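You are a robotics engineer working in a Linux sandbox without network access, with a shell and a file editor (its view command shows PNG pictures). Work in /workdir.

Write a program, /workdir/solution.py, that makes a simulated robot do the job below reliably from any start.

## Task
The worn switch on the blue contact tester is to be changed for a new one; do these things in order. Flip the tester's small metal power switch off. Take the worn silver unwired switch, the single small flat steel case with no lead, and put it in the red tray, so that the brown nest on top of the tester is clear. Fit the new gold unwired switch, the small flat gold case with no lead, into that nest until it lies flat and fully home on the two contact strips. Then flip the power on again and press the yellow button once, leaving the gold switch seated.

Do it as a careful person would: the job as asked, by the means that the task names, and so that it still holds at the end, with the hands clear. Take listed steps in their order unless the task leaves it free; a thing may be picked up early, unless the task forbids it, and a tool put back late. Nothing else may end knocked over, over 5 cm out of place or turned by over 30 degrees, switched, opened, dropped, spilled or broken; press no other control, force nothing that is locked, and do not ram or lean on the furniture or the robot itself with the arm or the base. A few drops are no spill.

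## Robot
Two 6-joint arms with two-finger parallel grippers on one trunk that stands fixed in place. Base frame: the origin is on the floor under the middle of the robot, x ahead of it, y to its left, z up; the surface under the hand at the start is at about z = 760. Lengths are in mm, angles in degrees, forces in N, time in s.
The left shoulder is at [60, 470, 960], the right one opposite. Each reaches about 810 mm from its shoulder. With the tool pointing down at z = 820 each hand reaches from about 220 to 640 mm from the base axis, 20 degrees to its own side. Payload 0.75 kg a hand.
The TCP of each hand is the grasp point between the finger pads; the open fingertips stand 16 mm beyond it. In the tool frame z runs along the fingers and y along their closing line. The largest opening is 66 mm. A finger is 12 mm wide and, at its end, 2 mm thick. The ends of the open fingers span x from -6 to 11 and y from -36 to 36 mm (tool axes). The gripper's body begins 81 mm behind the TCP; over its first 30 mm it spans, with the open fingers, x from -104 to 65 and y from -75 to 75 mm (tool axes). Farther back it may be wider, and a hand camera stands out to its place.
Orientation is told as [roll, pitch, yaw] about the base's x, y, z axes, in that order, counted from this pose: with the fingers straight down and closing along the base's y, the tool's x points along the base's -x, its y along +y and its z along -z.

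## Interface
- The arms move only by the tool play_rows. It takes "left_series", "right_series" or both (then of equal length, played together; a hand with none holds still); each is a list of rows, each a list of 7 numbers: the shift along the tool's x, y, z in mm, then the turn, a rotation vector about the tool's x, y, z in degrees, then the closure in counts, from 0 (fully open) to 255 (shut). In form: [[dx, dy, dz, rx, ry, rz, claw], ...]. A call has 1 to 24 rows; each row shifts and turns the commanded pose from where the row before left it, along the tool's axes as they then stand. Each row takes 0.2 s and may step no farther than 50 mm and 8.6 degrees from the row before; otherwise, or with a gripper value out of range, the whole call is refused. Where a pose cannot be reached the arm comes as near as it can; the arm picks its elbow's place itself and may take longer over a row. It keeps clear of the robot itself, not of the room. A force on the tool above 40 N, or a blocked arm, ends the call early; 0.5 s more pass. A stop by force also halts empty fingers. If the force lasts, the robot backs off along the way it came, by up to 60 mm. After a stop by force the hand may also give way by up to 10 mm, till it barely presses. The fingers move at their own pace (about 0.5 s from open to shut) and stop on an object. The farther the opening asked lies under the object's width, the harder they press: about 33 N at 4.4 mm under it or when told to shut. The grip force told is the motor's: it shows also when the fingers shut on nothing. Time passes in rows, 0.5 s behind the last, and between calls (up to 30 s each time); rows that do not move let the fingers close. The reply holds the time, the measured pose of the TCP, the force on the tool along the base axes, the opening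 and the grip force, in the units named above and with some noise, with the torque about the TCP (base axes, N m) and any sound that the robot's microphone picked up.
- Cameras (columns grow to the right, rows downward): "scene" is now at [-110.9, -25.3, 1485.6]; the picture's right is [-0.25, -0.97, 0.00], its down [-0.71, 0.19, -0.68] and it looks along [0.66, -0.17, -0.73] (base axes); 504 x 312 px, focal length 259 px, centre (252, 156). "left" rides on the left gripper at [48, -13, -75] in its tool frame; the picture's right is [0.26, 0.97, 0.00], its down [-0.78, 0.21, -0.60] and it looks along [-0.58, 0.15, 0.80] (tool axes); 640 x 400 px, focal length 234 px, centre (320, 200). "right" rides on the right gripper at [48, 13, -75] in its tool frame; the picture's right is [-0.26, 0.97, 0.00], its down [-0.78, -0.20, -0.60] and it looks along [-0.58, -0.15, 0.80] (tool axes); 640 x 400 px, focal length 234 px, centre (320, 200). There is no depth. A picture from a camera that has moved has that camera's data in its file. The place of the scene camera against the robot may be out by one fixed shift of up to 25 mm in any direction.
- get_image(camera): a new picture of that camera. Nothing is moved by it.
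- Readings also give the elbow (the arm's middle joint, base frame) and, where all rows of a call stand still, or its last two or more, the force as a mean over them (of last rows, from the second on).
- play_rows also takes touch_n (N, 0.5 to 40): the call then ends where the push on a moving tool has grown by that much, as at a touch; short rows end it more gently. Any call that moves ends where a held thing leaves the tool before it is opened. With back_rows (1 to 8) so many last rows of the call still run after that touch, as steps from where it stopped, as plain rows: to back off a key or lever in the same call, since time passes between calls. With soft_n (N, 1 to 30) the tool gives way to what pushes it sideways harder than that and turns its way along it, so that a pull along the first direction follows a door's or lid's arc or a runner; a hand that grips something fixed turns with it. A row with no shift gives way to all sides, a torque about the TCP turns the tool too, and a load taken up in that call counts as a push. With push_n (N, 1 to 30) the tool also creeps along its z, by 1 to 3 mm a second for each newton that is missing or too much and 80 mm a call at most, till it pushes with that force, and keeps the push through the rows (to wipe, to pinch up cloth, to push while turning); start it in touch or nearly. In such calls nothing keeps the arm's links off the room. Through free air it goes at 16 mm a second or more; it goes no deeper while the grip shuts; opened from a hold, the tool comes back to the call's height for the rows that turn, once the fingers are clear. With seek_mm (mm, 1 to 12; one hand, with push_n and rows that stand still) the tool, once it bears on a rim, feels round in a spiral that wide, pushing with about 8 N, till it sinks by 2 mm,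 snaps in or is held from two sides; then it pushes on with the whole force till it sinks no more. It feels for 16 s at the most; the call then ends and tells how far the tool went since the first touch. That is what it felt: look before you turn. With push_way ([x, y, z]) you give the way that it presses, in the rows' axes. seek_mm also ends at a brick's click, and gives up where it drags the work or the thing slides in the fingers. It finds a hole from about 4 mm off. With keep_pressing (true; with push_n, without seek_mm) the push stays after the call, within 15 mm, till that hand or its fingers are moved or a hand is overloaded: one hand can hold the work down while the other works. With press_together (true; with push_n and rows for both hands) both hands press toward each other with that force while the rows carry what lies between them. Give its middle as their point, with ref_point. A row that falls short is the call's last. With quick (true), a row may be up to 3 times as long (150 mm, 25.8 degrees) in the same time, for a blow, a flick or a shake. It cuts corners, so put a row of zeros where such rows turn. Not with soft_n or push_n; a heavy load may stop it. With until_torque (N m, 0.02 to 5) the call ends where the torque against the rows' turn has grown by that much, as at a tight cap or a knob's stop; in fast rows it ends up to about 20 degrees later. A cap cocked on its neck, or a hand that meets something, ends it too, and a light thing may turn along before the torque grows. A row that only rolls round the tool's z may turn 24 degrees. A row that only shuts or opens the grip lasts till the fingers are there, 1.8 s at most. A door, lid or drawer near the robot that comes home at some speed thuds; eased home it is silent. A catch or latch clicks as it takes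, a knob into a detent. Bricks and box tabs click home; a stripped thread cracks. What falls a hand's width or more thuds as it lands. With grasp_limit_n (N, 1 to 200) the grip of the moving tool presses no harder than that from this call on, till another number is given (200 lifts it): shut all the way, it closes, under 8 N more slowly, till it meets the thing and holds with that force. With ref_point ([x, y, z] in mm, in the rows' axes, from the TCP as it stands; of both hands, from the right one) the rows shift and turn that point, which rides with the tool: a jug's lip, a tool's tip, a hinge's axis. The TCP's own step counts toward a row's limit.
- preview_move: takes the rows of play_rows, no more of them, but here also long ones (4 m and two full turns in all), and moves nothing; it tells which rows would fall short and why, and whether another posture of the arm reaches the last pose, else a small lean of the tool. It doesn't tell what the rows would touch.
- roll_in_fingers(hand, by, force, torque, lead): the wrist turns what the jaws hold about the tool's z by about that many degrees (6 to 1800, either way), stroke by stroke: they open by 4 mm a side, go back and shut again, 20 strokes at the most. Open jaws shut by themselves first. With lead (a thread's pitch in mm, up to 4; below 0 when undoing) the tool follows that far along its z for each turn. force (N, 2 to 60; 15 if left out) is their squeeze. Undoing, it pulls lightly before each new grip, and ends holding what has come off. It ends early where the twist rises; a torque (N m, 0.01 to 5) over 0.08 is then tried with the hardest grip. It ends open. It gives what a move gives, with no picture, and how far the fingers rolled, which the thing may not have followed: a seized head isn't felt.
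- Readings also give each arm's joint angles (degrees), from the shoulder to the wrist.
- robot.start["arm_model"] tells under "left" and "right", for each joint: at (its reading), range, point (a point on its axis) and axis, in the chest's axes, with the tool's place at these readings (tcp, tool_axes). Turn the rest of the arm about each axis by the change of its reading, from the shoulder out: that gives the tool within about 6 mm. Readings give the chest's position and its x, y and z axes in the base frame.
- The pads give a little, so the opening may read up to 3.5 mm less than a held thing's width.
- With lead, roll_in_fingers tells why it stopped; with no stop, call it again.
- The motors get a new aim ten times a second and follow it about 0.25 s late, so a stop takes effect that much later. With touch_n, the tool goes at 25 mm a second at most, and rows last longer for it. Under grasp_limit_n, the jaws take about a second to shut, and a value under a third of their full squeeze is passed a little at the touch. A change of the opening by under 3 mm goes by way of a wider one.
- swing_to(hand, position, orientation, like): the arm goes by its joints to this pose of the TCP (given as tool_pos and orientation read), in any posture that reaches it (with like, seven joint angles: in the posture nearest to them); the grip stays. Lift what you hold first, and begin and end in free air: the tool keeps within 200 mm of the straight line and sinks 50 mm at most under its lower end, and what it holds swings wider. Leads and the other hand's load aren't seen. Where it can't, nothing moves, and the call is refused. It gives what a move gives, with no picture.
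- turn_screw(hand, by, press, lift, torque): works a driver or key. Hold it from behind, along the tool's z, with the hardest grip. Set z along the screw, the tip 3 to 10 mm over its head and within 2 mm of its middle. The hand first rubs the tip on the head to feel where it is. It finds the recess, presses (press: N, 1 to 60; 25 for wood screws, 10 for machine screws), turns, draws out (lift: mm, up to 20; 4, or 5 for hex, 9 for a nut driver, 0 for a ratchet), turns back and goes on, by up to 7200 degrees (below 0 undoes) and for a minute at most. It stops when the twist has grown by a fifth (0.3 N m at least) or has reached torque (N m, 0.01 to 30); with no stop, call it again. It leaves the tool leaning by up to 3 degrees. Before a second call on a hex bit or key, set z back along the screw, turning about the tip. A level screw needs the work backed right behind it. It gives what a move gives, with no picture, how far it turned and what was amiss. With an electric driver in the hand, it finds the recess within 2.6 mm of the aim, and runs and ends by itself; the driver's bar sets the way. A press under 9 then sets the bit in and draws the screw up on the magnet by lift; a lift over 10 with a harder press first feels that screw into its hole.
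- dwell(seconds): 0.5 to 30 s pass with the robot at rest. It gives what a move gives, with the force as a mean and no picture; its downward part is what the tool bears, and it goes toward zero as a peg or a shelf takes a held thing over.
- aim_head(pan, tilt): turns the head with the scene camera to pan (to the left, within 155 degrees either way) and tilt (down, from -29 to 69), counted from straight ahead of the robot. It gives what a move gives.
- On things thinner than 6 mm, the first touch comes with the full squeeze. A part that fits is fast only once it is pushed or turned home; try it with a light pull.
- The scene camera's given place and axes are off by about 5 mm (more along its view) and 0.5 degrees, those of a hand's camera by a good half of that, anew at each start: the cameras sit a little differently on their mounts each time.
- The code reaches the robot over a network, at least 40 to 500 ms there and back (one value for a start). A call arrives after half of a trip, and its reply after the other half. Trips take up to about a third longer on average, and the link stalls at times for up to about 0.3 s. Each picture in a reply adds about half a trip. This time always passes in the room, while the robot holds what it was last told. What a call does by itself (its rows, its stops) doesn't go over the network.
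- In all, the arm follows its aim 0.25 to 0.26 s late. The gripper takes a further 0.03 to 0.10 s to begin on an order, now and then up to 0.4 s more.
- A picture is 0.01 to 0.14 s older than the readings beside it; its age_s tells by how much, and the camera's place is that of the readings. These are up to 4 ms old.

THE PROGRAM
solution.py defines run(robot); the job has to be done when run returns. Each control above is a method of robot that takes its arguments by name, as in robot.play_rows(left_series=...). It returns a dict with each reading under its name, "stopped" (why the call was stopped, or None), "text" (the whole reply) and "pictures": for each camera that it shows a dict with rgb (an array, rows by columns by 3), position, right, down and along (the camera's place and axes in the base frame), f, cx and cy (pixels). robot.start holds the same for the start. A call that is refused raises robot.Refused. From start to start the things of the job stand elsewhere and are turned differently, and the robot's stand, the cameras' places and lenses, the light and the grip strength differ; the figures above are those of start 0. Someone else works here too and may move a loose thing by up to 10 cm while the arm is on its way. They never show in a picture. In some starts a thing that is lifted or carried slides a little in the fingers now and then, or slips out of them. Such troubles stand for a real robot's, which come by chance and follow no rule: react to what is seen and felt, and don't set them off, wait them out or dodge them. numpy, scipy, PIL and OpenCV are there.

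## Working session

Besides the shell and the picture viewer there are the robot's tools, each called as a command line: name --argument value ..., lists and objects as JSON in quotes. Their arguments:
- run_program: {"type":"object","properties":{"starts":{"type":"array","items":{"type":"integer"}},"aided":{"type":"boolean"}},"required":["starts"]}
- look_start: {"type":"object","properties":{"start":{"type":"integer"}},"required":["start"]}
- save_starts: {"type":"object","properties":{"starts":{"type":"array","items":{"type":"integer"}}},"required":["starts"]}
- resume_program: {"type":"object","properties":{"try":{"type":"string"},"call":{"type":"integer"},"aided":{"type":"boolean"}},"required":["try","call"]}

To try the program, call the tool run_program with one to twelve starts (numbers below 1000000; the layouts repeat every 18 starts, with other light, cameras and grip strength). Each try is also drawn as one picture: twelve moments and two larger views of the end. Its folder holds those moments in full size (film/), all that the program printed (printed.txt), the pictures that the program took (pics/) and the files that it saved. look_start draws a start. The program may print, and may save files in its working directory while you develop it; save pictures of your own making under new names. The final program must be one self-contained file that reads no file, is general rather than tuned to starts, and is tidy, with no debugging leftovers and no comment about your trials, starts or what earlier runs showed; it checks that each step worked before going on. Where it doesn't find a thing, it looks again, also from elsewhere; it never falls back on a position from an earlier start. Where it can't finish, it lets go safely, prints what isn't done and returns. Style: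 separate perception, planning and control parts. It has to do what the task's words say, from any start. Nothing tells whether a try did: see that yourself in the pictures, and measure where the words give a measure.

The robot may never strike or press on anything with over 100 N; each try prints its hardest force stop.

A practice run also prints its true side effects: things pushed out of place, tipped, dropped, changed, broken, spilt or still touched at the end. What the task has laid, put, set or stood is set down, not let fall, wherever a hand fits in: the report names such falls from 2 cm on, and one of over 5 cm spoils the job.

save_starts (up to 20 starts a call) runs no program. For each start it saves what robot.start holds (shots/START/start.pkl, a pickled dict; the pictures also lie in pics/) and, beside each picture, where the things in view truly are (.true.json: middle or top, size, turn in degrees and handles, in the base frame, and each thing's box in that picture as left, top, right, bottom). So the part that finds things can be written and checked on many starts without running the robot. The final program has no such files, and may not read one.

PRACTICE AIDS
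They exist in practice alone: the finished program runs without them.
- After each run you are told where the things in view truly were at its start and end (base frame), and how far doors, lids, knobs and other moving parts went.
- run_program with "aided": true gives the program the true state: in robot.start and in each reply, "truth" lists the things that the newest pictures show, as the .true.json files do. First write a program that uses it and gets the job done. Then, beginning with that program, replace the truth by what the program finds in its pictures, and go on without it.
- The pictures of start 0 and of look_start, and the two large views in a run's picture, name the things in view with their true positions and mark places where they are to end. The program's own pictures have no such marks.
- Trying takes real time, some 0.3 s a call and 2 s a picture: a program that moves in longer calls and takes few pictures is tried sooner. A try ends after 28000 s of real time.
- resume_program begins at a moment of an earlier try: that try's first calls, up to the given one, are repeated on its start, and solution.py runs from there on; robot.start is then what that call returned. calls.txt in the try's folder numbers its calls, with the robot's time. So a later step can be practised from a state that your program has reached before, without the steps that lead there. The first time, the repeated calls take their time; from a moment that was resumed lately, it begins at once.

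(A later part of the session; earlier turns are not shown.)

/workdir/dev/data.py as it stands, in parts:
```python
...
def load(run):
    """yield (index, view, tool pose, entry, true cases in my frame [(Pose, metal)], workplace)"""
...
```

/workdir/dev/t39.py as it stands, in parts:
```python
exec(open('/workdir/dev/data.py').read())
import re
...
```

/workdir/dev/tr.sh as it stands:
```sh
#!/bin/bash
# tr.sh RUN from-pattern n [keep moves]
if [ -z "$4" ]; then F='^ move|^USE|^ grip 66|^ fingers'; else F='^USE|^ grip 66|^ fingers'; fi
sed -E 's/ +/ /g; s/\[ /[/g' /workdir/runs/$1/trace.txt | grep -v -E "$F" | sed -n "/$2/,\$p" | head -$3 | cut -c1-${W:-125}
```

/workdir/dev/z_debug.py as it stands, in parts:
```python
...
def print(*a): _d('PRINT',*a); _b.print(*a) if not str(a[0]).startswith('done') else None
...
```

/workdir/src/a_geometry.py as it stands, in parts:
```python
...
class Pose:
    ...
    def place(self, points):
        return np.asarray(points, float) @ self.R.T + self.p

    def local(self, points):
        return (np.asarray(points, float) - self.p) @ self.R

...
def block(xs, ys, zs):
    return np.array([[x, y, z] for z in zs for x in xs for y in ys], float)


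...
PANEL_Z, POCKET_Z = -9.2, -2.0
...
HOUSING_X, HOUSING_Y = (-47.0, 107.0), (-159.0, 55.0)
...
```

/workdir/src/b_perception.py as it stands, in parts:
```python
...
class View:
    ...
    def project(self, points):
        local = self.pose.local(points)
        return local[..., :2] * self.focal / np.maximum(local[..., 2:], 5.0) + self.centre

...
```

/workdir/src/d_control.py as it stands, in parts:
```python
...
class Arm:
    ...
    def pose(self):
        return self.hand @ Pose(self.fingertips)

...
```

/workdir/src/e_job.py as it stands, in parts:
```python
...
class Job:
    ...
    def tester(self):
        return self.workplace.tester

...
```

run_program --starts '[22]' --aided true

```text
start 22: the program crashed; ended at 322 s after 199 calls; force stops 13, the hardest at 50 N; side effects: spare was dropped, not set down; unwired switch was let fall 10 cm into its place; picture: runs/021_start22/film.png
truly, at the start (base frame, mm): unwired switch middle [562.0, 239.0, 836.0], turned -125.0 degrees; red parts tray top [418.0, 73.0, 763.0], turned 126.0 degrees; unwired switch middle [322.0, 285.0, 764.0], turned 101.0 degrees; tester nest top [550.0, 232.0, 830.0], turned -90.0 degrees; test button middle [547.0, 160.0, 827.0], slid to -0.0 (shut 0.0, open 4.0); parts tray middle [418.0, 73.0, 780.0], turned 126.0 degrees; heat dial middle [564.0, -131.0, 845.0], turned to 0.0 degrees (shut 0.0, open 180.0); cooling fan switch middle [560.0, -186.0, 852.0], turned to -18.0 degrees (shut -18.0, open 18.0); wired switch middle [364.0, 549.0, 843.0], turned -47.0 degrees
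truly, at the end (base frame, mm): red parts tray top [430.0, 80.0, 763.0], turned 114.0 degrees; unwired switch middle [322.0, 285.0, 764.0], turned 101.0 degrees; tester nest top [550.0, 232.0, 830.0], turned -90.0 degrees; cooling fan switch middle [560.0, -186.0, 852.0], turned to -18.0 degrees (shut -18.0, open 18.0); heat dial middle [564.0, -131.0, 845.0], turned to 0.0 degrees (shut 0.0, open 180.0); wired switch middle [396.0, 644.0, 858.0], turned -72.0 degrees; white sleeve bunch middle [525.0, 558.0, 822.0], turned -87.0 degrees; switch bunch middle [523.0, 530.0, 789.0], turned -90.0 degrees; parts tray middle [430.0, 80.0, 780.0], turned 114.0 degrees; switch bunch middle [513.0, 609.0, 821.0], turned -90.0 degrees; wired switch middle [378.0, 696.0, 870.0], turned -100.0 degrees; switch bunch middle [586.0, 482.0, 805.0], turned -90.0 degrees; white sleeve bunch middle [590.0, 529.0, 828.0], turned -91.0 degrees; wired switch middle [436.0, 698.0, 857.0], turned -75.0 degrees; steel case middle [333.0, 663.0, 764.0], turned -106.0 degrees; switch bunch middle [548.0, 638.0, 790.0], turned -90.0 degrees
truly, parts that move: test button slides from 0 (shut) to 4 (open) mm: -0 at the start, -0 to 4 on the way, -0 at the end; heat dial turns from 0 (shut) to 180 (open) degrees: 0 at the start, 0 to 0 on the way, 0 at the end; cooling fan switch turns from -18 (shut) to 18 (open) degrees: -18 at the start, -18 to -18 on the way, -18 at the end; tester power switch turns from -18 (shut) to 18 (open) degrees: 18 at the start, 18 to 18 on the way, 18 at the end
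silver switch: the case slipped from the fingers; looking again
silver switch: the hand was stopped on its way to the case; looking again
silver switch: the hand was stopped on its way to the case; looking again
silver switch: the case was not seen there; looking again
silver switch: the fingertips did not come down beside the case; looking again
silver switch: the hand was stopped on its way to the case; looking again
silver switch: the hand was stopped on its way to the case; looking again
silver switch: the hand was stopped on its way to the case; looking again
silver switch: the case was not seen there; looking again
silver switch: the case was not seen there; looking again
Traceback (most recent call last):
  File "solution.py", line 1718, in run
    try: _run(_Rob(robot))
         ~~~~^^^^^^^^^^^^^
  File "solution.py", line 1741, in _run
    job.discard_silver(); job.fit_gold()
    ~~~~~~~~~~~~~~~~~~^^
  File "solution.py", line 1618, in discard_silver
    self.bring("silver", self.workplace.tray_site, self.lay_in_tray, self.silver_is_in_tray)
    ~~~~~~~~~~^^^^^^^^^^^^^^^^^^^^^^^^^^^^^^^^^^^^^^^^^^^^^^^^^^^^^^^^^^^^^^^^^^^^^^^^^^^^^^
  File "solution.py", line 1588, in bring
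    case, arm = self.locate(metal)
                ~~~~~~~~~~~^^^^^^^
  File "solution.py", line 1664, in g
    r=f(*a,**k)
  File "solution.py", line 1361, in locate
    raise Trouble(f"the {metal} switch was not found")
<run_path>.Trouble: the silver switch was not found
```

```bash
cd /workdir && grep -n RESULT runs/021_start22/trace.txt; W=150 dev/tr.sh 021_start22 'RESULT' 130
```

```text
93:RESULT silver 12
RESULT silver 12
LOCATE silver
 look#13 l tip[-29.1 -8. 74.5] h0 l1 w66.0
 correct [-0.2 -0.8 -0.4] [-0.1 -0. 0.1] doubt 5
 cases 760 | [108.2 45.1 -72. ] y93.3 t0.0 q1.52 silver crowded
 cases 832 | [-2.4 -0.1 0. ] y89.4 t0.0 q2.39 silver crowded | [-13.7 127.8 0. ] y69.0 t0.0 q2.06 gold crowded
 cases 823 | [0.8 1. -9.2] y89.3 t0.0 q2.03 silver crowded
PLAN 5 ('left', 5, 0) direct
PICK
 grip 48 l tip[-2.5 2.8 26.2] h5 l1 w47.9
 look#14 l tip[-2.4 3.2 26.5] h5 l1 w47.9
 correct [-0.6 1.1 0.2] [-0.2 0. 0. ] doubt 5
 cases 832 | [-1.9 0.6 0. ] y89.6 t0.0 q2.12 silver crowded
 cases 823 | [2.5 1.6 -9.2] y89.3 t0.0 q2.21 silver 
 look#15 l tip[0.3 0.2 13.8] h5 l0 w47.9
 correct [0.1 0.1 0.2] [-0. -0.1 -0. ] doubt 5
 cases 832 | [-2.4 1. 0. ] y90.2 t0.0 q2.33 silver 
 cases 823 | [-0.1 2.1 -9.2] y90.2 t0.0 q2.03 silver crowded
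 grip 0 l tip[-2.9 1. 0.9] h5 l0 w22.8
LAY_IN_TRAY
 STOP stopped in row 11 (left hand): the held thing left the tool; the commanded pose is now the measured one [] [-13.8, 9.6, -1.9]
PRINT silver switch: the case slipped from the fingers; looking again
UNBURDEN
LET_GO
 grip 30 l tip[-83.6 -80.7 40.6] h-15 l0 w30.0
LOCATE silver
 look#16 l tip[-130.3 -93.2 44.7] h0 l0 w66.0
 tray [-130.3 -154.4 -72. ] y126.8 t0.0
 cases 760 | [-76.2 -73. -72. ] y70.6 t0.0 q2.07 silver 
 look#17 l tip[-130.5 -93.2 44.8] h0 l0 w66.0
 tray [-133.1 -156.6 -72. ] y126.8 t0.0
PLAN 267 ('left', 76, 0) direct
PICK
 STOP stopped in row 20 (left hand): the force on the tool passed its limit at 49 N (the readings are from after the stop); the commanded pose is now 
PRINT silver switch: the hand was stopped on its way to the case; looking again
UNBURDEN
LET_GO
LOCATE silver
 look#18 l tip[-123.3 -86.5 42.7] h-0 l0 w65.0
 correct [1.9 -1.7 -0.8] [-0.1 -0. -0.1] doubt 6
 tray [-132. -155.8 -72. ] y126.8 t0.0
 cases 760 | [-74.8 -75.2 -72. ] y70.8 t0.0 q2.12 silver 
 look#19 l tip[-121.9 -88.4 42.1] h-0 l0 w65.0
 tray [-130.9 -155. -72. ] y126.8 t0.0
PLAN 270 ('left', -104, 0) direct
PICK
 STOP stopped in row 2 (left hand): the force on the tool passed its limit at 49 N (the readings are from after the stop); the commanded pose is now t
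PRINT silver switch: the hand was stopped on its way to the case; looking again
UNBURDEN
LET_GO
 grip 63 l tip[-74.6 -75.8 -11.3] h-103 l1 w64.4
LOCATE silver
 look#20 l tip[-123.3 -88.3 43.3] h-0 l0 w64.4
 correct [-0.1 0.3 0.2] [-0.1 0. -0. ] doubt 5
 tray [-133.1 -157.2 -72. ] y126.8 t0.0
 cases 760 | [-74.7 -75.1 -72. ] y71.3 t0.0 q2.17 silver 
 look#21 l tip[-123.5 -88.1 43.7] h-0 l0 w64.4
 tray [-132.3 -156.7 -72. ] y126.8 t0.0
PLAN 292 ('left', -14, 32) direct
PICK
 grip 48 l tip[-73.4 -77.5 -34. ] h-13 l33 w47.5
 look#22 l tip[-74.1 -77.2 -33.8] h-13 l33 w47.5
 cases 832 | [-75.7 -64.6 0. ] y-178.6 t0.0 q1.66 gold crowded | [-76.6 -73.4 0. ] y91.3 t0.0 q1.61 gold crowded
PRINT silver switch: the case was not seen there; looking again
UNBURDEN
LET_GO
 grip 58 l tip[-72.4 -76.8 -34.6] h-13 l33 w57.4
LOCATE silver
 look#23 l tip[-122.1 -90.9 42.2] h-0 l1 w66.0
 correct [-0. 0. -0.] [-0. -0. 0.] doubt 5
 tray [-126.7 -161. -72. ] y-59.2 t0.0
 cases 760 | [-74.7 -75.2 -72. ] y71.1 t0.0 q2.16 silver 
 look#24 l tip[-122. -91. 42.3] h-0 l0 w66.0
 tray [-126.6 -158.9 -72. ] y-59.2 t0.0
PLAN 294 ('left', -14, 0) direct
PICK
 grip 48 l tip[-75.5 -78.4 -33.3] h-14 l1 w47.9
 look#25 l tip[-75.4 -78. -33.2] h-14 l1 w47.9
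 cases 760 | [-74.7 -74.4 -72. ] y72.5 t0.0 q1.84 silver 
 STOP stopped in row 3 (left hand): the force on the tool passed its limit at 50 N (the readings are from after the stop); the commanded pose is now t
 STOP stopped in row 3 (left hand): the force on the tool passed its limit at 49 N (the readings are from after the stop); the commanded pose is now t
 STOP stopped in row 3 (left hand): the force on the tool passed its limit at 40 N (the readings are from after the stop); the commanded pose is now t
 look#26 l tip[-71.7 -81.7 -33.9] h-11 l2 w47.9
 cases 760 | [-74.4 -74.8 -72. ] y70.3 t0.0 q1.56 silver 
 STOP stopped in row 3 (left hand): the force on the tool passed its limit at 42 N (the readings are from after the stop); the commanded pose is now t
 STOP stopped in row 3 (left hand): the force on the tool passed its limit at 44 N (the readings are from after the stop); the commanded pose is now t
 STOP stopped in row 2 (left hand): the force on the tool passed its limit at 40 N (the readings are from after the stop); the commanded pose is now t
 STOP stopped in row 4 (left hand): the force on the tool passed its limit at 40 N (the readings are from after the stop); the commanded pose is now t
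 STOP stopped in row 4 (left hand): the force on the tool passed its limit at 48 N (the readings are from after the stop); the commanded pose is now t
 touch False
PRINT silver switch: the fingertips did not come down beside the case; looking again
UNBURDEN
LET_GO
 grip 58 l tip[-74.2 -86.5 -32.9] h-13 l3 w57.4
LOCATE silver
 look#27 l tip[-120.3 -95.1 43.3] h-0 l1 w65.7
 correct [0.2 -0.1 0.1] [0. 0. -0.] doubt 5
 tray [-123.6 -160.6 -72. ] y-59.2 t0.0
 cases 760 | [-74.7 -75.1 -72. ] y71.4 t0.0 q2.04 silver 
 look#28 l tip[-120.3 -95.2 43.7] h-0 l1 w65.7
 tray [-120.5 -162.3 -72. ] y-59.2 t0.0
PLAN 307 ('left', -103, 32) direct
PICK
 STOP stopped in row 8 (left hand): the force on the tool passed its limit at 40 N (the readings are from after the stop); the commanded pose is now t
PRINT silver switch: the hand was stopped on its way to the case; looking again
UNBURDEN
LET_GO
LOCATE silver
 look#29 l tip[-112.5 -72.1 42.7] h0 l0 w65.7
 correct [-0.1 -0.1 -0.1] [0. 0. -0.] doubt 4
 tray [-120.5 -162.3 -72. ] y-59.2 t0.0
 cases 760 | [-74.8 -75. -72. ] y71.4 t0.0 q2.23 silver 
 look#30 l tip[-112.6 -72.3 43.1] h0 l0 w65.7
 tray [-120.5 -162.3 -72. ] y-59.2 t0.0
PLAN 309 ('left', 77, 0) direct
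PICK
 STOP stopped in row 21 (left hand): the force on the tool passed its limit at 48 N (the readings are from after the stop); the commanded pose is now 
PRINT silver switch: the hand was stopped on its way to the case; looking again
UNBURDEN
LET_GO
 grip 63 l tip[-74.6 -73.8 -11.1] h77 l1 w64.0
LOCATE silver
 look#31 l tip[-123.1 -86.8 42. ] h-0 l0 w64.0
 correct [0.1 0.1 -0. ] [-0. -0. 0.] doubt 4
 tray [-120.5 -162.3 -72. ] y-59.2 t0.0
 cases 760 | [-74.6 -75.2 -72. ] y70.9 t0.0 q2.07 silver 
 look#32 l tip[-123. -86.6 42.2] h-0 l0 w64.0
 tray [-120.5 -162.3 -72. ] y-59.2 t0.0
PLAN 312 ('left', -104, 0) direct
PICK
```

View /workdir/runs/021_start22/film.png

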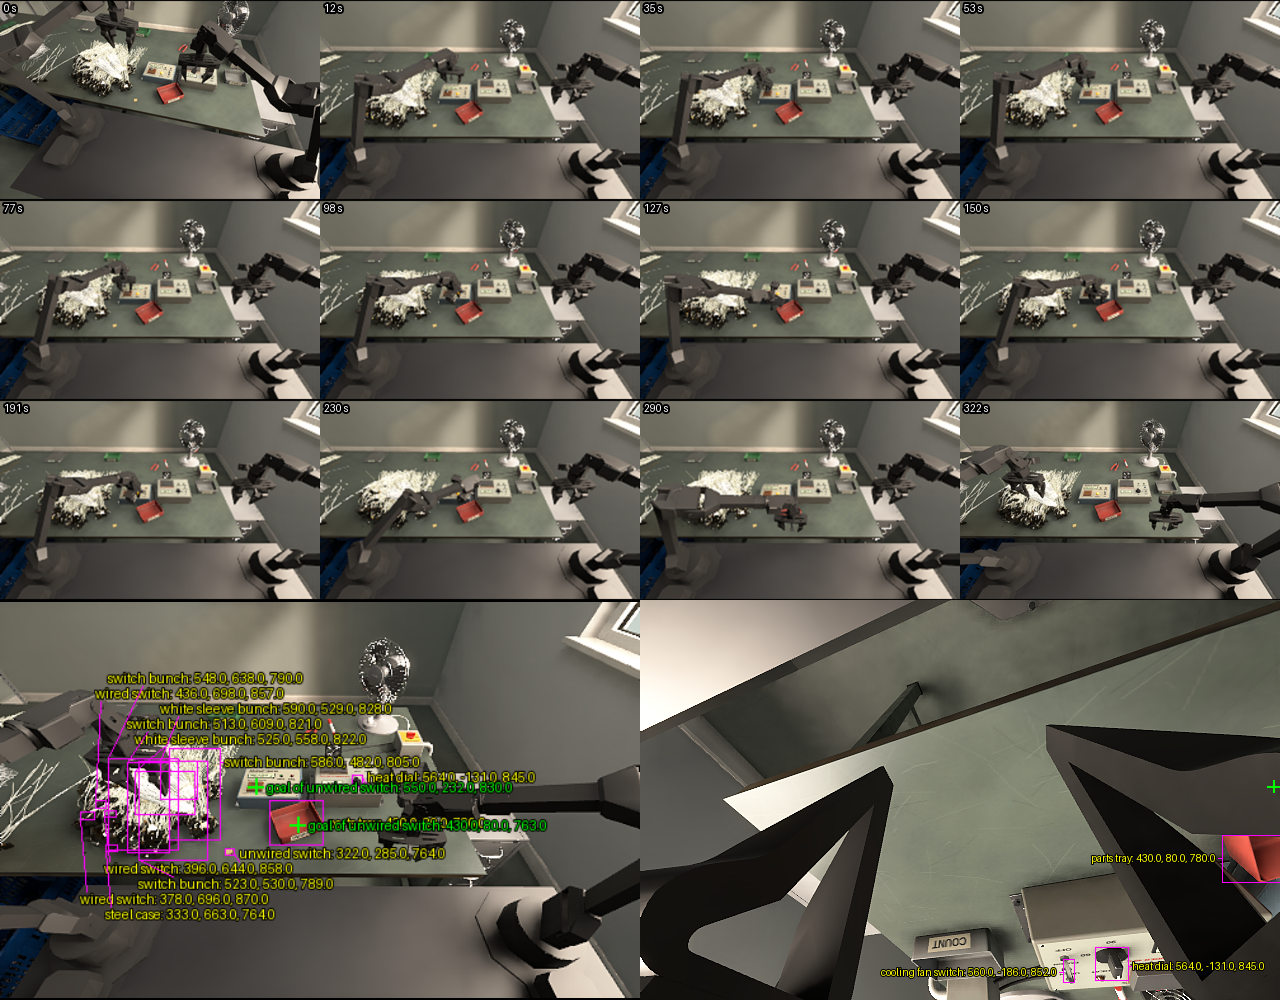

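```bash
cd /workdir && cat dev/m2.py | head -30; python3 dev/m2.py runs/021_start22 12,16,22,25,26,31 0.8 3; W=140 dev/tr.sh 021_start22 'look#33' 40
```

```text
import pickle,numpy as np,cv2,sys
L=pickle.load(open(sys.argv[1]+'/log.pkl','rb'))
idx=[int(a) for a in sys.argv[2].split(',')]; sc=float(sys.argv[3]); nc=int(sys.argv[4])
ims=[]
for i in idx:
    im=np.ascontiguousarray(L[i]['rgb'][::-1,::-1,::-1]); im=cv2.resize(im,None,fx=sc,fy=sc,interpolation=cv2.INTER_AREA if sc<1 else cv2.INTER_CUBIC)
    cv2.putText(im,str(i),(5,20),0,0.7,(0,255,255),2); ims.append(im)
while len(ims)%nc: ims.append(ims[0]*0)
cv2.imwrite('dev/a.png',np.vstack([np.hstack(ims[i:i+nc]) for i in range(0,len(ims),nc)]))
 look#33 l tip[-122.2 -88.9 43.1] h-0 l0 w64.4
 correct [0.1 -0.1 -0.2] [0.1 0. 0. ] doubt 4
 tray [-120.1 -161.5 -72. ] y-59.2 t0.0
 cases 760 | [-74.7 -75.3 -72. ] y71.7 t0.0 q2.05 silver 
 look#34 l tip[-122.2 -89. 43.2] h-0 l0 w64.4
 tray [-123. -162.7 -72. ] y-59.2 t0.0
PLAN 315 ('left', 77, 32) direct
PICK
 grip 48 l tip[-76.9 -82.2 -28. ] h76 l32 w47.2
 look#35 l tip[-77. -82.5 -28. ] h76 l32 w47.2
 cases 832 | [-88.4 -62.7 0. ] y156.9 t0.0 q1.47 silver crowded
PRINT silver switch: the case was not seen there; looking again
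UNBURDEN
LET_GO
 grip 57 l tip[-80.5 -81.5 -27.9] h77 l32 w54.8
 grip 54 l tip[-81.1 -81. -28. ] h77 l32 w56.4
LOCATE silver
 look#36 l tip[-126.6 -91.9 32.6] h-0 l2 w65.7
 tray [-123.4 -161.4 -72. ] y-59.2 t0.0
 cases 760 | [-74.5 -75.2 -72. ] y71.3 t0.0 q1.96 silver 
 look#37 l tip[-126.6 -91.8 32.8] h-0 l2 w65.7
 tray [-122.9 -160.5 -72. ] y-59.2 t0.0
PLAN 330 ('left', -14, 32) direct
PICK
 grip 48 l tip[-74. -78.5 -35.7] h-14 l33 w47.9
 look#38 l tip[-74.4 -78.1 -35.6] h-14 l33 w47.9
 cases 832 | [-82.8 -66.1 0. ] y99.7 t0.0 q1.60 gold crowded | [-90.2 -79.8 0. ] y96.6 t0.0 q1.49 silver crowded
PRINT silver switch: the case was not seen there; looking again
UNBURDEN
LET_GO
 grip 58 l tip[-73.3 -77.5 -36.6] h-14 l33 w57.8
LOCATE silver
 look#39 l tip[-122.2 -91. 40.6] h-0 l1 w65.7
 correct [-0.1 -0.1 0.1] [-0. -0. 0.] doubt 4
 tray [-117.2 -148.5 -72. ] y114.8 t0.0
 look#40 l tip[-198.5 -102.8 42.2] h29 l0 w65.7
 tray [-117.7 -148.3 -72. ] y114.8 t0.0
 look#41 l tip[-115.3 11.1 44.4] h-15 l0 w65.7
 correct [-0. -1.5 0.3] [0.1 -0. 0.1] doubt 5
 tray [-118.9 -151.9 -72. ] y114.8 t0.0
```

View /workdir/dev/a.png

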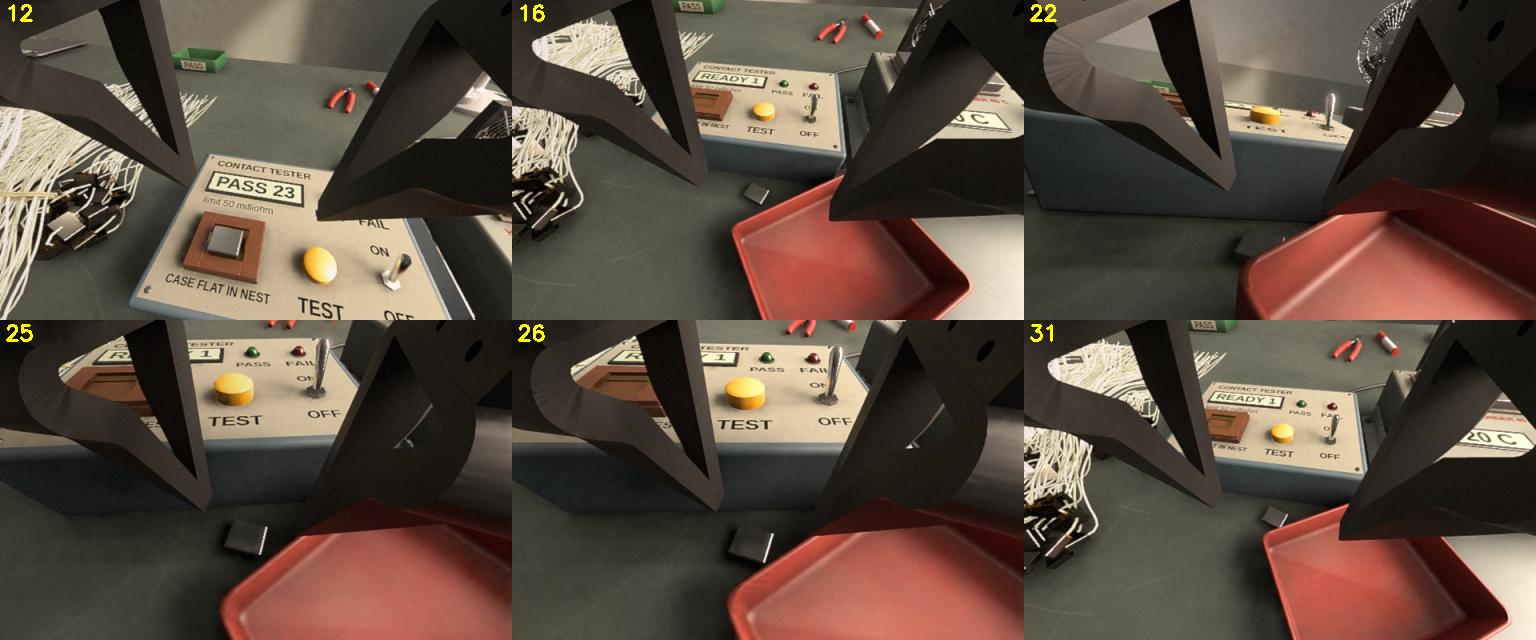

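```bash
cd /workdir && python3 dev/m2.py runs/021_start22 39,40,41,42,43,44 0.8 3; python3 - <<'E'
import json,glob,numpy as np
for s in range(18):
    f=glob.glob(f'/workdir/shots/{s}/pics/*scene.true.json')
    if not f: continue
    d=json.load(open(f[0])); d=d if isinstance(d,list) else d.get('things',d)
    g=lambda n:[t for t in d if t['name']==n]
    n=g('tester nest'); 
    if not n: print(s,'no nest'); continue
    o=np.array(n[0]['top'])
    print(s,o,n[0]['yaw'],'dial',[np.array(t['centre'])-o for t in g('heat dial')],'tray',[(np.array(t['centre'])[:2]-o[:2],t['yaw']) for t in g('parts tray')],'gold',[np.array(t['centre'])[:2]-o[:2] for t in g('unwired switch') if t['centre'][2]<800])
E
cat dev/lib.py dev/data.py dev/crop.py
```

```text
0 [500.  82. 830.] -90.0 dial [array([  14., -363.,   15.])] tray [(array([-180., -252.]), -90.0)] gold [array([-160.,  -32.])]
1 [500.  32. 830.] -90.0 dial [array([  14., -363.,   15.])] tray [(array([-180., -252.]), -90.0)] gold [array([-160.,  -32.])]
2 [500. 132. 830.] -90.0 dial [array([  14., -363.,   15.])] tray [(array([-180., -252.]), -90.0)] gold [array([-160.,  -32.])]
3 [500. 232. 830.] -90.0 dial [array([  14., -363.,   15.])] tray [(array([-180., -252.]), -90.0)] gold [array([-160.,  -32.])]
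4 [550. 232. 830.] -90.0 dial [array([  14., -363.,   15.])] tray [(array([-132., -159.]), 126.0)] gold [array([-228.,   53.])]
5 [500. 182. 830.] -90.0 dial [array([  14., -363.,   15.])] tray [(array([-180., -252.]), -90.0)] gold [array([-160.,  -32.])]
6 [500.  32. 830.] -90.0 dial [array([  14., -363.,   15.])] tray [(array([-139., -206.]), -114.0)] gold [array([-237.,  -48.])]
7 [500. 132. 830.] -90.0 dial [array([  14., -363.,   15.])] tray [(array([-180., -252.]), -90.0)] gold [array([-160.,  -32.])]
8 [550.  82. 830.] -90.0 dial [array([  14., -363.,   15.])] tray [(array([-132., -310.]), 160.0)] gold [array([-181., -162.])]
9 [500. 132. 830.] -90.0 dial [] tray [(array([ 125., -602.]), -90.0)] gold [array([-150.,   78.])]
10 [500. 132. 830.] -90.0 dial [array([  14., -363.,   15.])] tray [(array([-180., -252.]), -90.0)] gold [array([-160.,  -32.])]
11 [550. 132. 830.] -90.0 dial [array([  14., -363.,   15.])] tray [(array([-180., -252.]), -90.0)] gold [array([-160.,  -32.])]
12 [500. 132. 830.] -90.0 dial [array([  14., -363.,   15.])] tray [(array([-180., -252.]), -90.0)] gold [array([-160.,  -32.])]
13 [500. 232. 830.] -90.0 dial [array([  14., -363.,   15.])] tray [(array([-141., -364.]), -82.0)] gold [array([-124.,  -87.])]
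14 [500. 132. 830.] -90.0 dial [array([  14., -363.,   15.])] tray [(array([-180., -252.]), -90.0)] gold [array([-160.,  -32.])]
15 [550.  82. 830.] -90.0 dial [] tray [(array([-180., -252.]), -90.0)] gold [array([-160.,  -32.])]
16 [500.  82. 830.] -90.0 dial [array([  14., -363.,   15.])] tray [(array([-144., -179.]), 64.0)] gold [array([-220.,  -40.])]
17 [500.  32. 830.] -90.0 dial [array([  14., -363.,   15.])] tray [(array([-147., -222.]), 159.0)] gold [array([-146.,   21.])]
import glob,pickle,json,sys,time
exec(''.join(open(f).read() for f in sorted(glob.glob('/workdir/src/[a-z]_*.py'))))
np.set_printoptions(suppress=True,linewidth=170,precision=2)
def start(s): return pickle.load(open(f'/workdir/shots/{s}/start.pkl','rb'))
def truth(s):
    T={}
    for c in ['scene','left','right']:
        for t in json.load(open(f'/workdir/shots/{s}/pics/000_{c}.true.json'))['things']:
            n=t['name']
            if n=='unwired switch': n='gold' if t['centre'][2]<800 else 'silver'
            T[n]=t
    return T
def read_pose(r,h): return Pose(r[h+'_tool_pos'],Rotation.from_euler('xyz',r[h+'_orientation'],degrees=True).as_matrix()@FINGERS_DOWN)
def draw(view,fits,s=2):
    im=cv2.resize(view.rgb.astype(np.uint8),None,fx=s,fy=s,interpolation=cv2.INTER_CUBIC)
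    for f in fits:
        for q,a,m in zip(view.project(f.pose.place(f.outline.points)),f.seen,f.matched):
            if abs(q).max()<5000: cv2.circle(im,(int((q[0]+.5)*s),int((q[1]+.5)*s)),1,(0,255,0) if m else (255,0,255) if a else (0,128,255),-1)
    return im
exec(open('/workdir/dev/lib.py').read())
import os
def load(run):
    """yield (index, view, tool pose, entry, true cases in my frame [(Pose, metal)], workplace)"""
    L=pickle.load(open(run+'/log.pkl','rb')); T=Pose(*pickle.load(open(run+'/tester.pkl','rb')))
    nest=next(t for e in L for t in (e['truth'] or []) if t['name']=='tester nest')
    M=T@Pose.level(np.array(nest['top'])+[0,0,2],nest['yaw']+90).inverse()
    tray=None
    for i,e in enumerate(L):
        v=View(dict(rgb=e['rgb'],f=e['f'],cx=e['c'][0]+.5,cy=e['c'][1]+.5),Pose(*e['pose']))
        tool=v.pose@Pose(*e['tool_cam'])
        v.hide([tool.place(f) for h in FINGER_HULLS for f in both_fingers(h,e['opening'])])
        cases=[(M@Pose.level(np.array(t['centre'])-[0,0,4],t['yaw']),t['tilt']) for t in e['truth'] if t['name']=='unwired switch']
        for t in e['truth']:
            if t['name']=='parts tray': tray=M@Pose.level(np.array(t['centre'])-[0,0,20],t['yaw'])
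        yield i,v,tool,e,cases,Workplace(T,tray or Pose([0,-900,760]),np.zeros((1,3)))
import pickle,numpy as np,cv2,sys
exec(open('/workdir/dev/lib.py').read())
# usage: crop.py RUN idx,list x,y,z half_mm ncols  (crop around a tester-frame point)
L=pickle.load(open(sys.argv[1]+'/log.pkl','rb')); T=Pose(*pickle.load(open(sys.argv[1]+'/tester.pkl','rb')))
idx=[int(a) for a in sys.argv[2].split(',')]; pt=T.place([float(a) for a in sys.argv[3].split(',')]); half=float(sys.argv[4]); nc=int(sys.argv[5])
ims=[]
for i in idx:
    e=L[i]; cam=Pose(*e['pose']); l=cam.local(pt); px=l[:2]*e['f']/l[2]+e['c']; h=half*e['f']/l[2]
    s=250/h; M=np.array([[-s,0,250+s*px[0]],[0,-s,250+s*px[1]]])
    im=cv2.warpAffine(np.ascontiguousarray(e['rgb'][:,:,::-1]),M,(500,500),flags=cv2.INTER_CUBIC)
    cv2.putText(im,str(i),(5,20),0,0.7,(0,255,255),2); ims.append(im)
while len(ims)%nc: ims.append(ims[0]*0)
cv2.imwrite('dev/a.png',np.vstack([np.hstack(ims[i:i+nc]) for i in range(0,len(ims),nc)]))
```

View /workdir/dev/a.png

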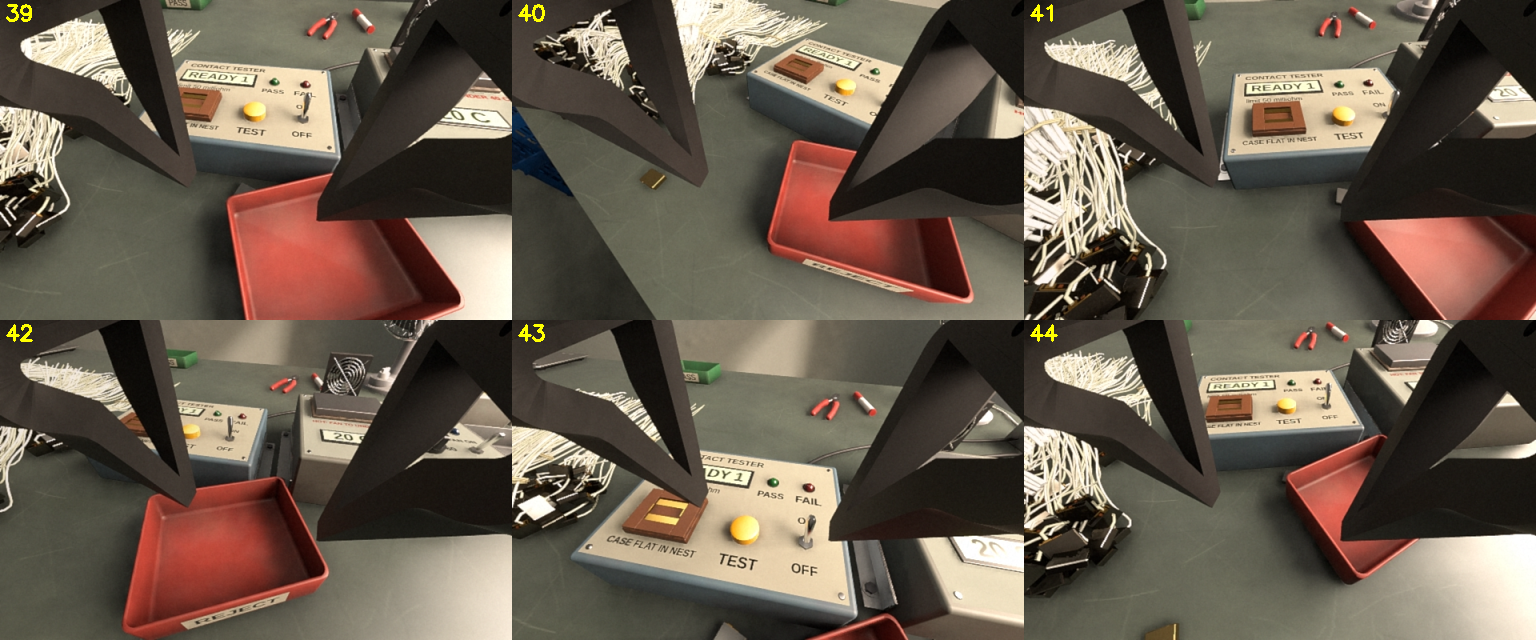

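```bash
cd /workdir && cat > dev/t40.py <<'E'
exec(open('/workdir/dev/data.py').read())
run='runs/021_start22'; idx=[int(a) for a in sys.argv[1].split(',')]
X,Y,Z=eval(sys.argv[2]); edge=float(sys.argv[3])
ims=[]
for i,v,tool,e,cases,W in load(run):
    if i not in idx: continue
    im=cv2.resize(np.ascontiguousarray(e['rgb'][:,:,::-1]),None,fx=1.2,fy=1.2,interpolation=cv2.INTER_CUBIC)
    def line(a,b,c):
        P=W.tester.place(np.linspace(a,b,60)); ok=v.pose.local(P)[:,2]>20
        for q in v.project(P)[ok]*1.2: cv2.circle(im,(int(q[0]),int(q[1])),1,c,-1)
    for xs,ys,zs,col in((X,Y,(-72,Z),(0,255,0)),(HOUSING_X,HOUSING_Y,(-72,PANEL_Z),(255,0,255))):
        B=block(xs,ys,zs)
        for a in range(8):
            for b in range(a):
                if (B[a]!=B[b]).sum()==1: line(B[a],B[b],col)
    line([edge,-700,-72],[edge,300,-72],(0,255,255))
    im=np.ascontiguousarray(im[::-1,::-1]); cv2.putText(im,str(i),(5,20),0,0.7,(0,255,255),2); ims.append(im)
cv2.imwrite('dev/a.png',np.vstack([np.hstack(ims[i:i+2]) for i in range(0,len(ims),2)]))
E
grep "look#" runs/021_start22/trace.txt | sed -n '41,70p' | cut -c1-60; python3 dev/t40.py 40,42,43,44 "(-55,125),(-440,-200),0" -270
```

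```text
 look#40 l tip[-198.5 -102.8   42.2] h29 l0 w65.7
 look#41 l tip[-115.3   11.1   44.4] h-15 l0 w65.7
 look#42 l tip[-152.5 -180.6   42.2] h-0 l10 w65.7
 look#43 l tip[-29.9 -93.4  58.8] h0 l10 w65.7
 look#44 l tip[-179.3  -43.3   44. ] h-15 l0 w65.7
 look#45 l tip[-212.1 -196.8   44. ] h-0 l10 w65.7
 look#46 l tip[-239.6 -140.2   44.4] h30 l0 w65.7
 look#47 l tip[-243.6   32.9   46.4] h-15 l0 w65.7
 look#48 l tip[-302.   -66.8   44.8] h30 l1 w65.7
 look#49 l tip[-292.4 -242.3   39.9] h-15 l10 w65.7
 look#50 l tip[-323.4 -183.5   40.4] h-1 l1 w65.7
 look#51 l tip[-251.6 -281.5   42.7] h-30 l20 w65.7
 look#52 l tip[-294.6 -292.4   43.2] h-30 l10 w65.7
 look#53 r tip[-213.7 -125.9  115.1] h30 l40 w66.0
 look#54 r tip[-204.3 -127.4   69.7] h30 l50 w66.0
 look#55 r tip[-281.7 -395.1   40.7] h30 l0 w66.0
 look#56 r tip[-205.8 -433.1   43.4] h-15 l0 w66.0
 look#57 r tip[-324.3 -436.7   42.9] h-0 l1 w66.0
```

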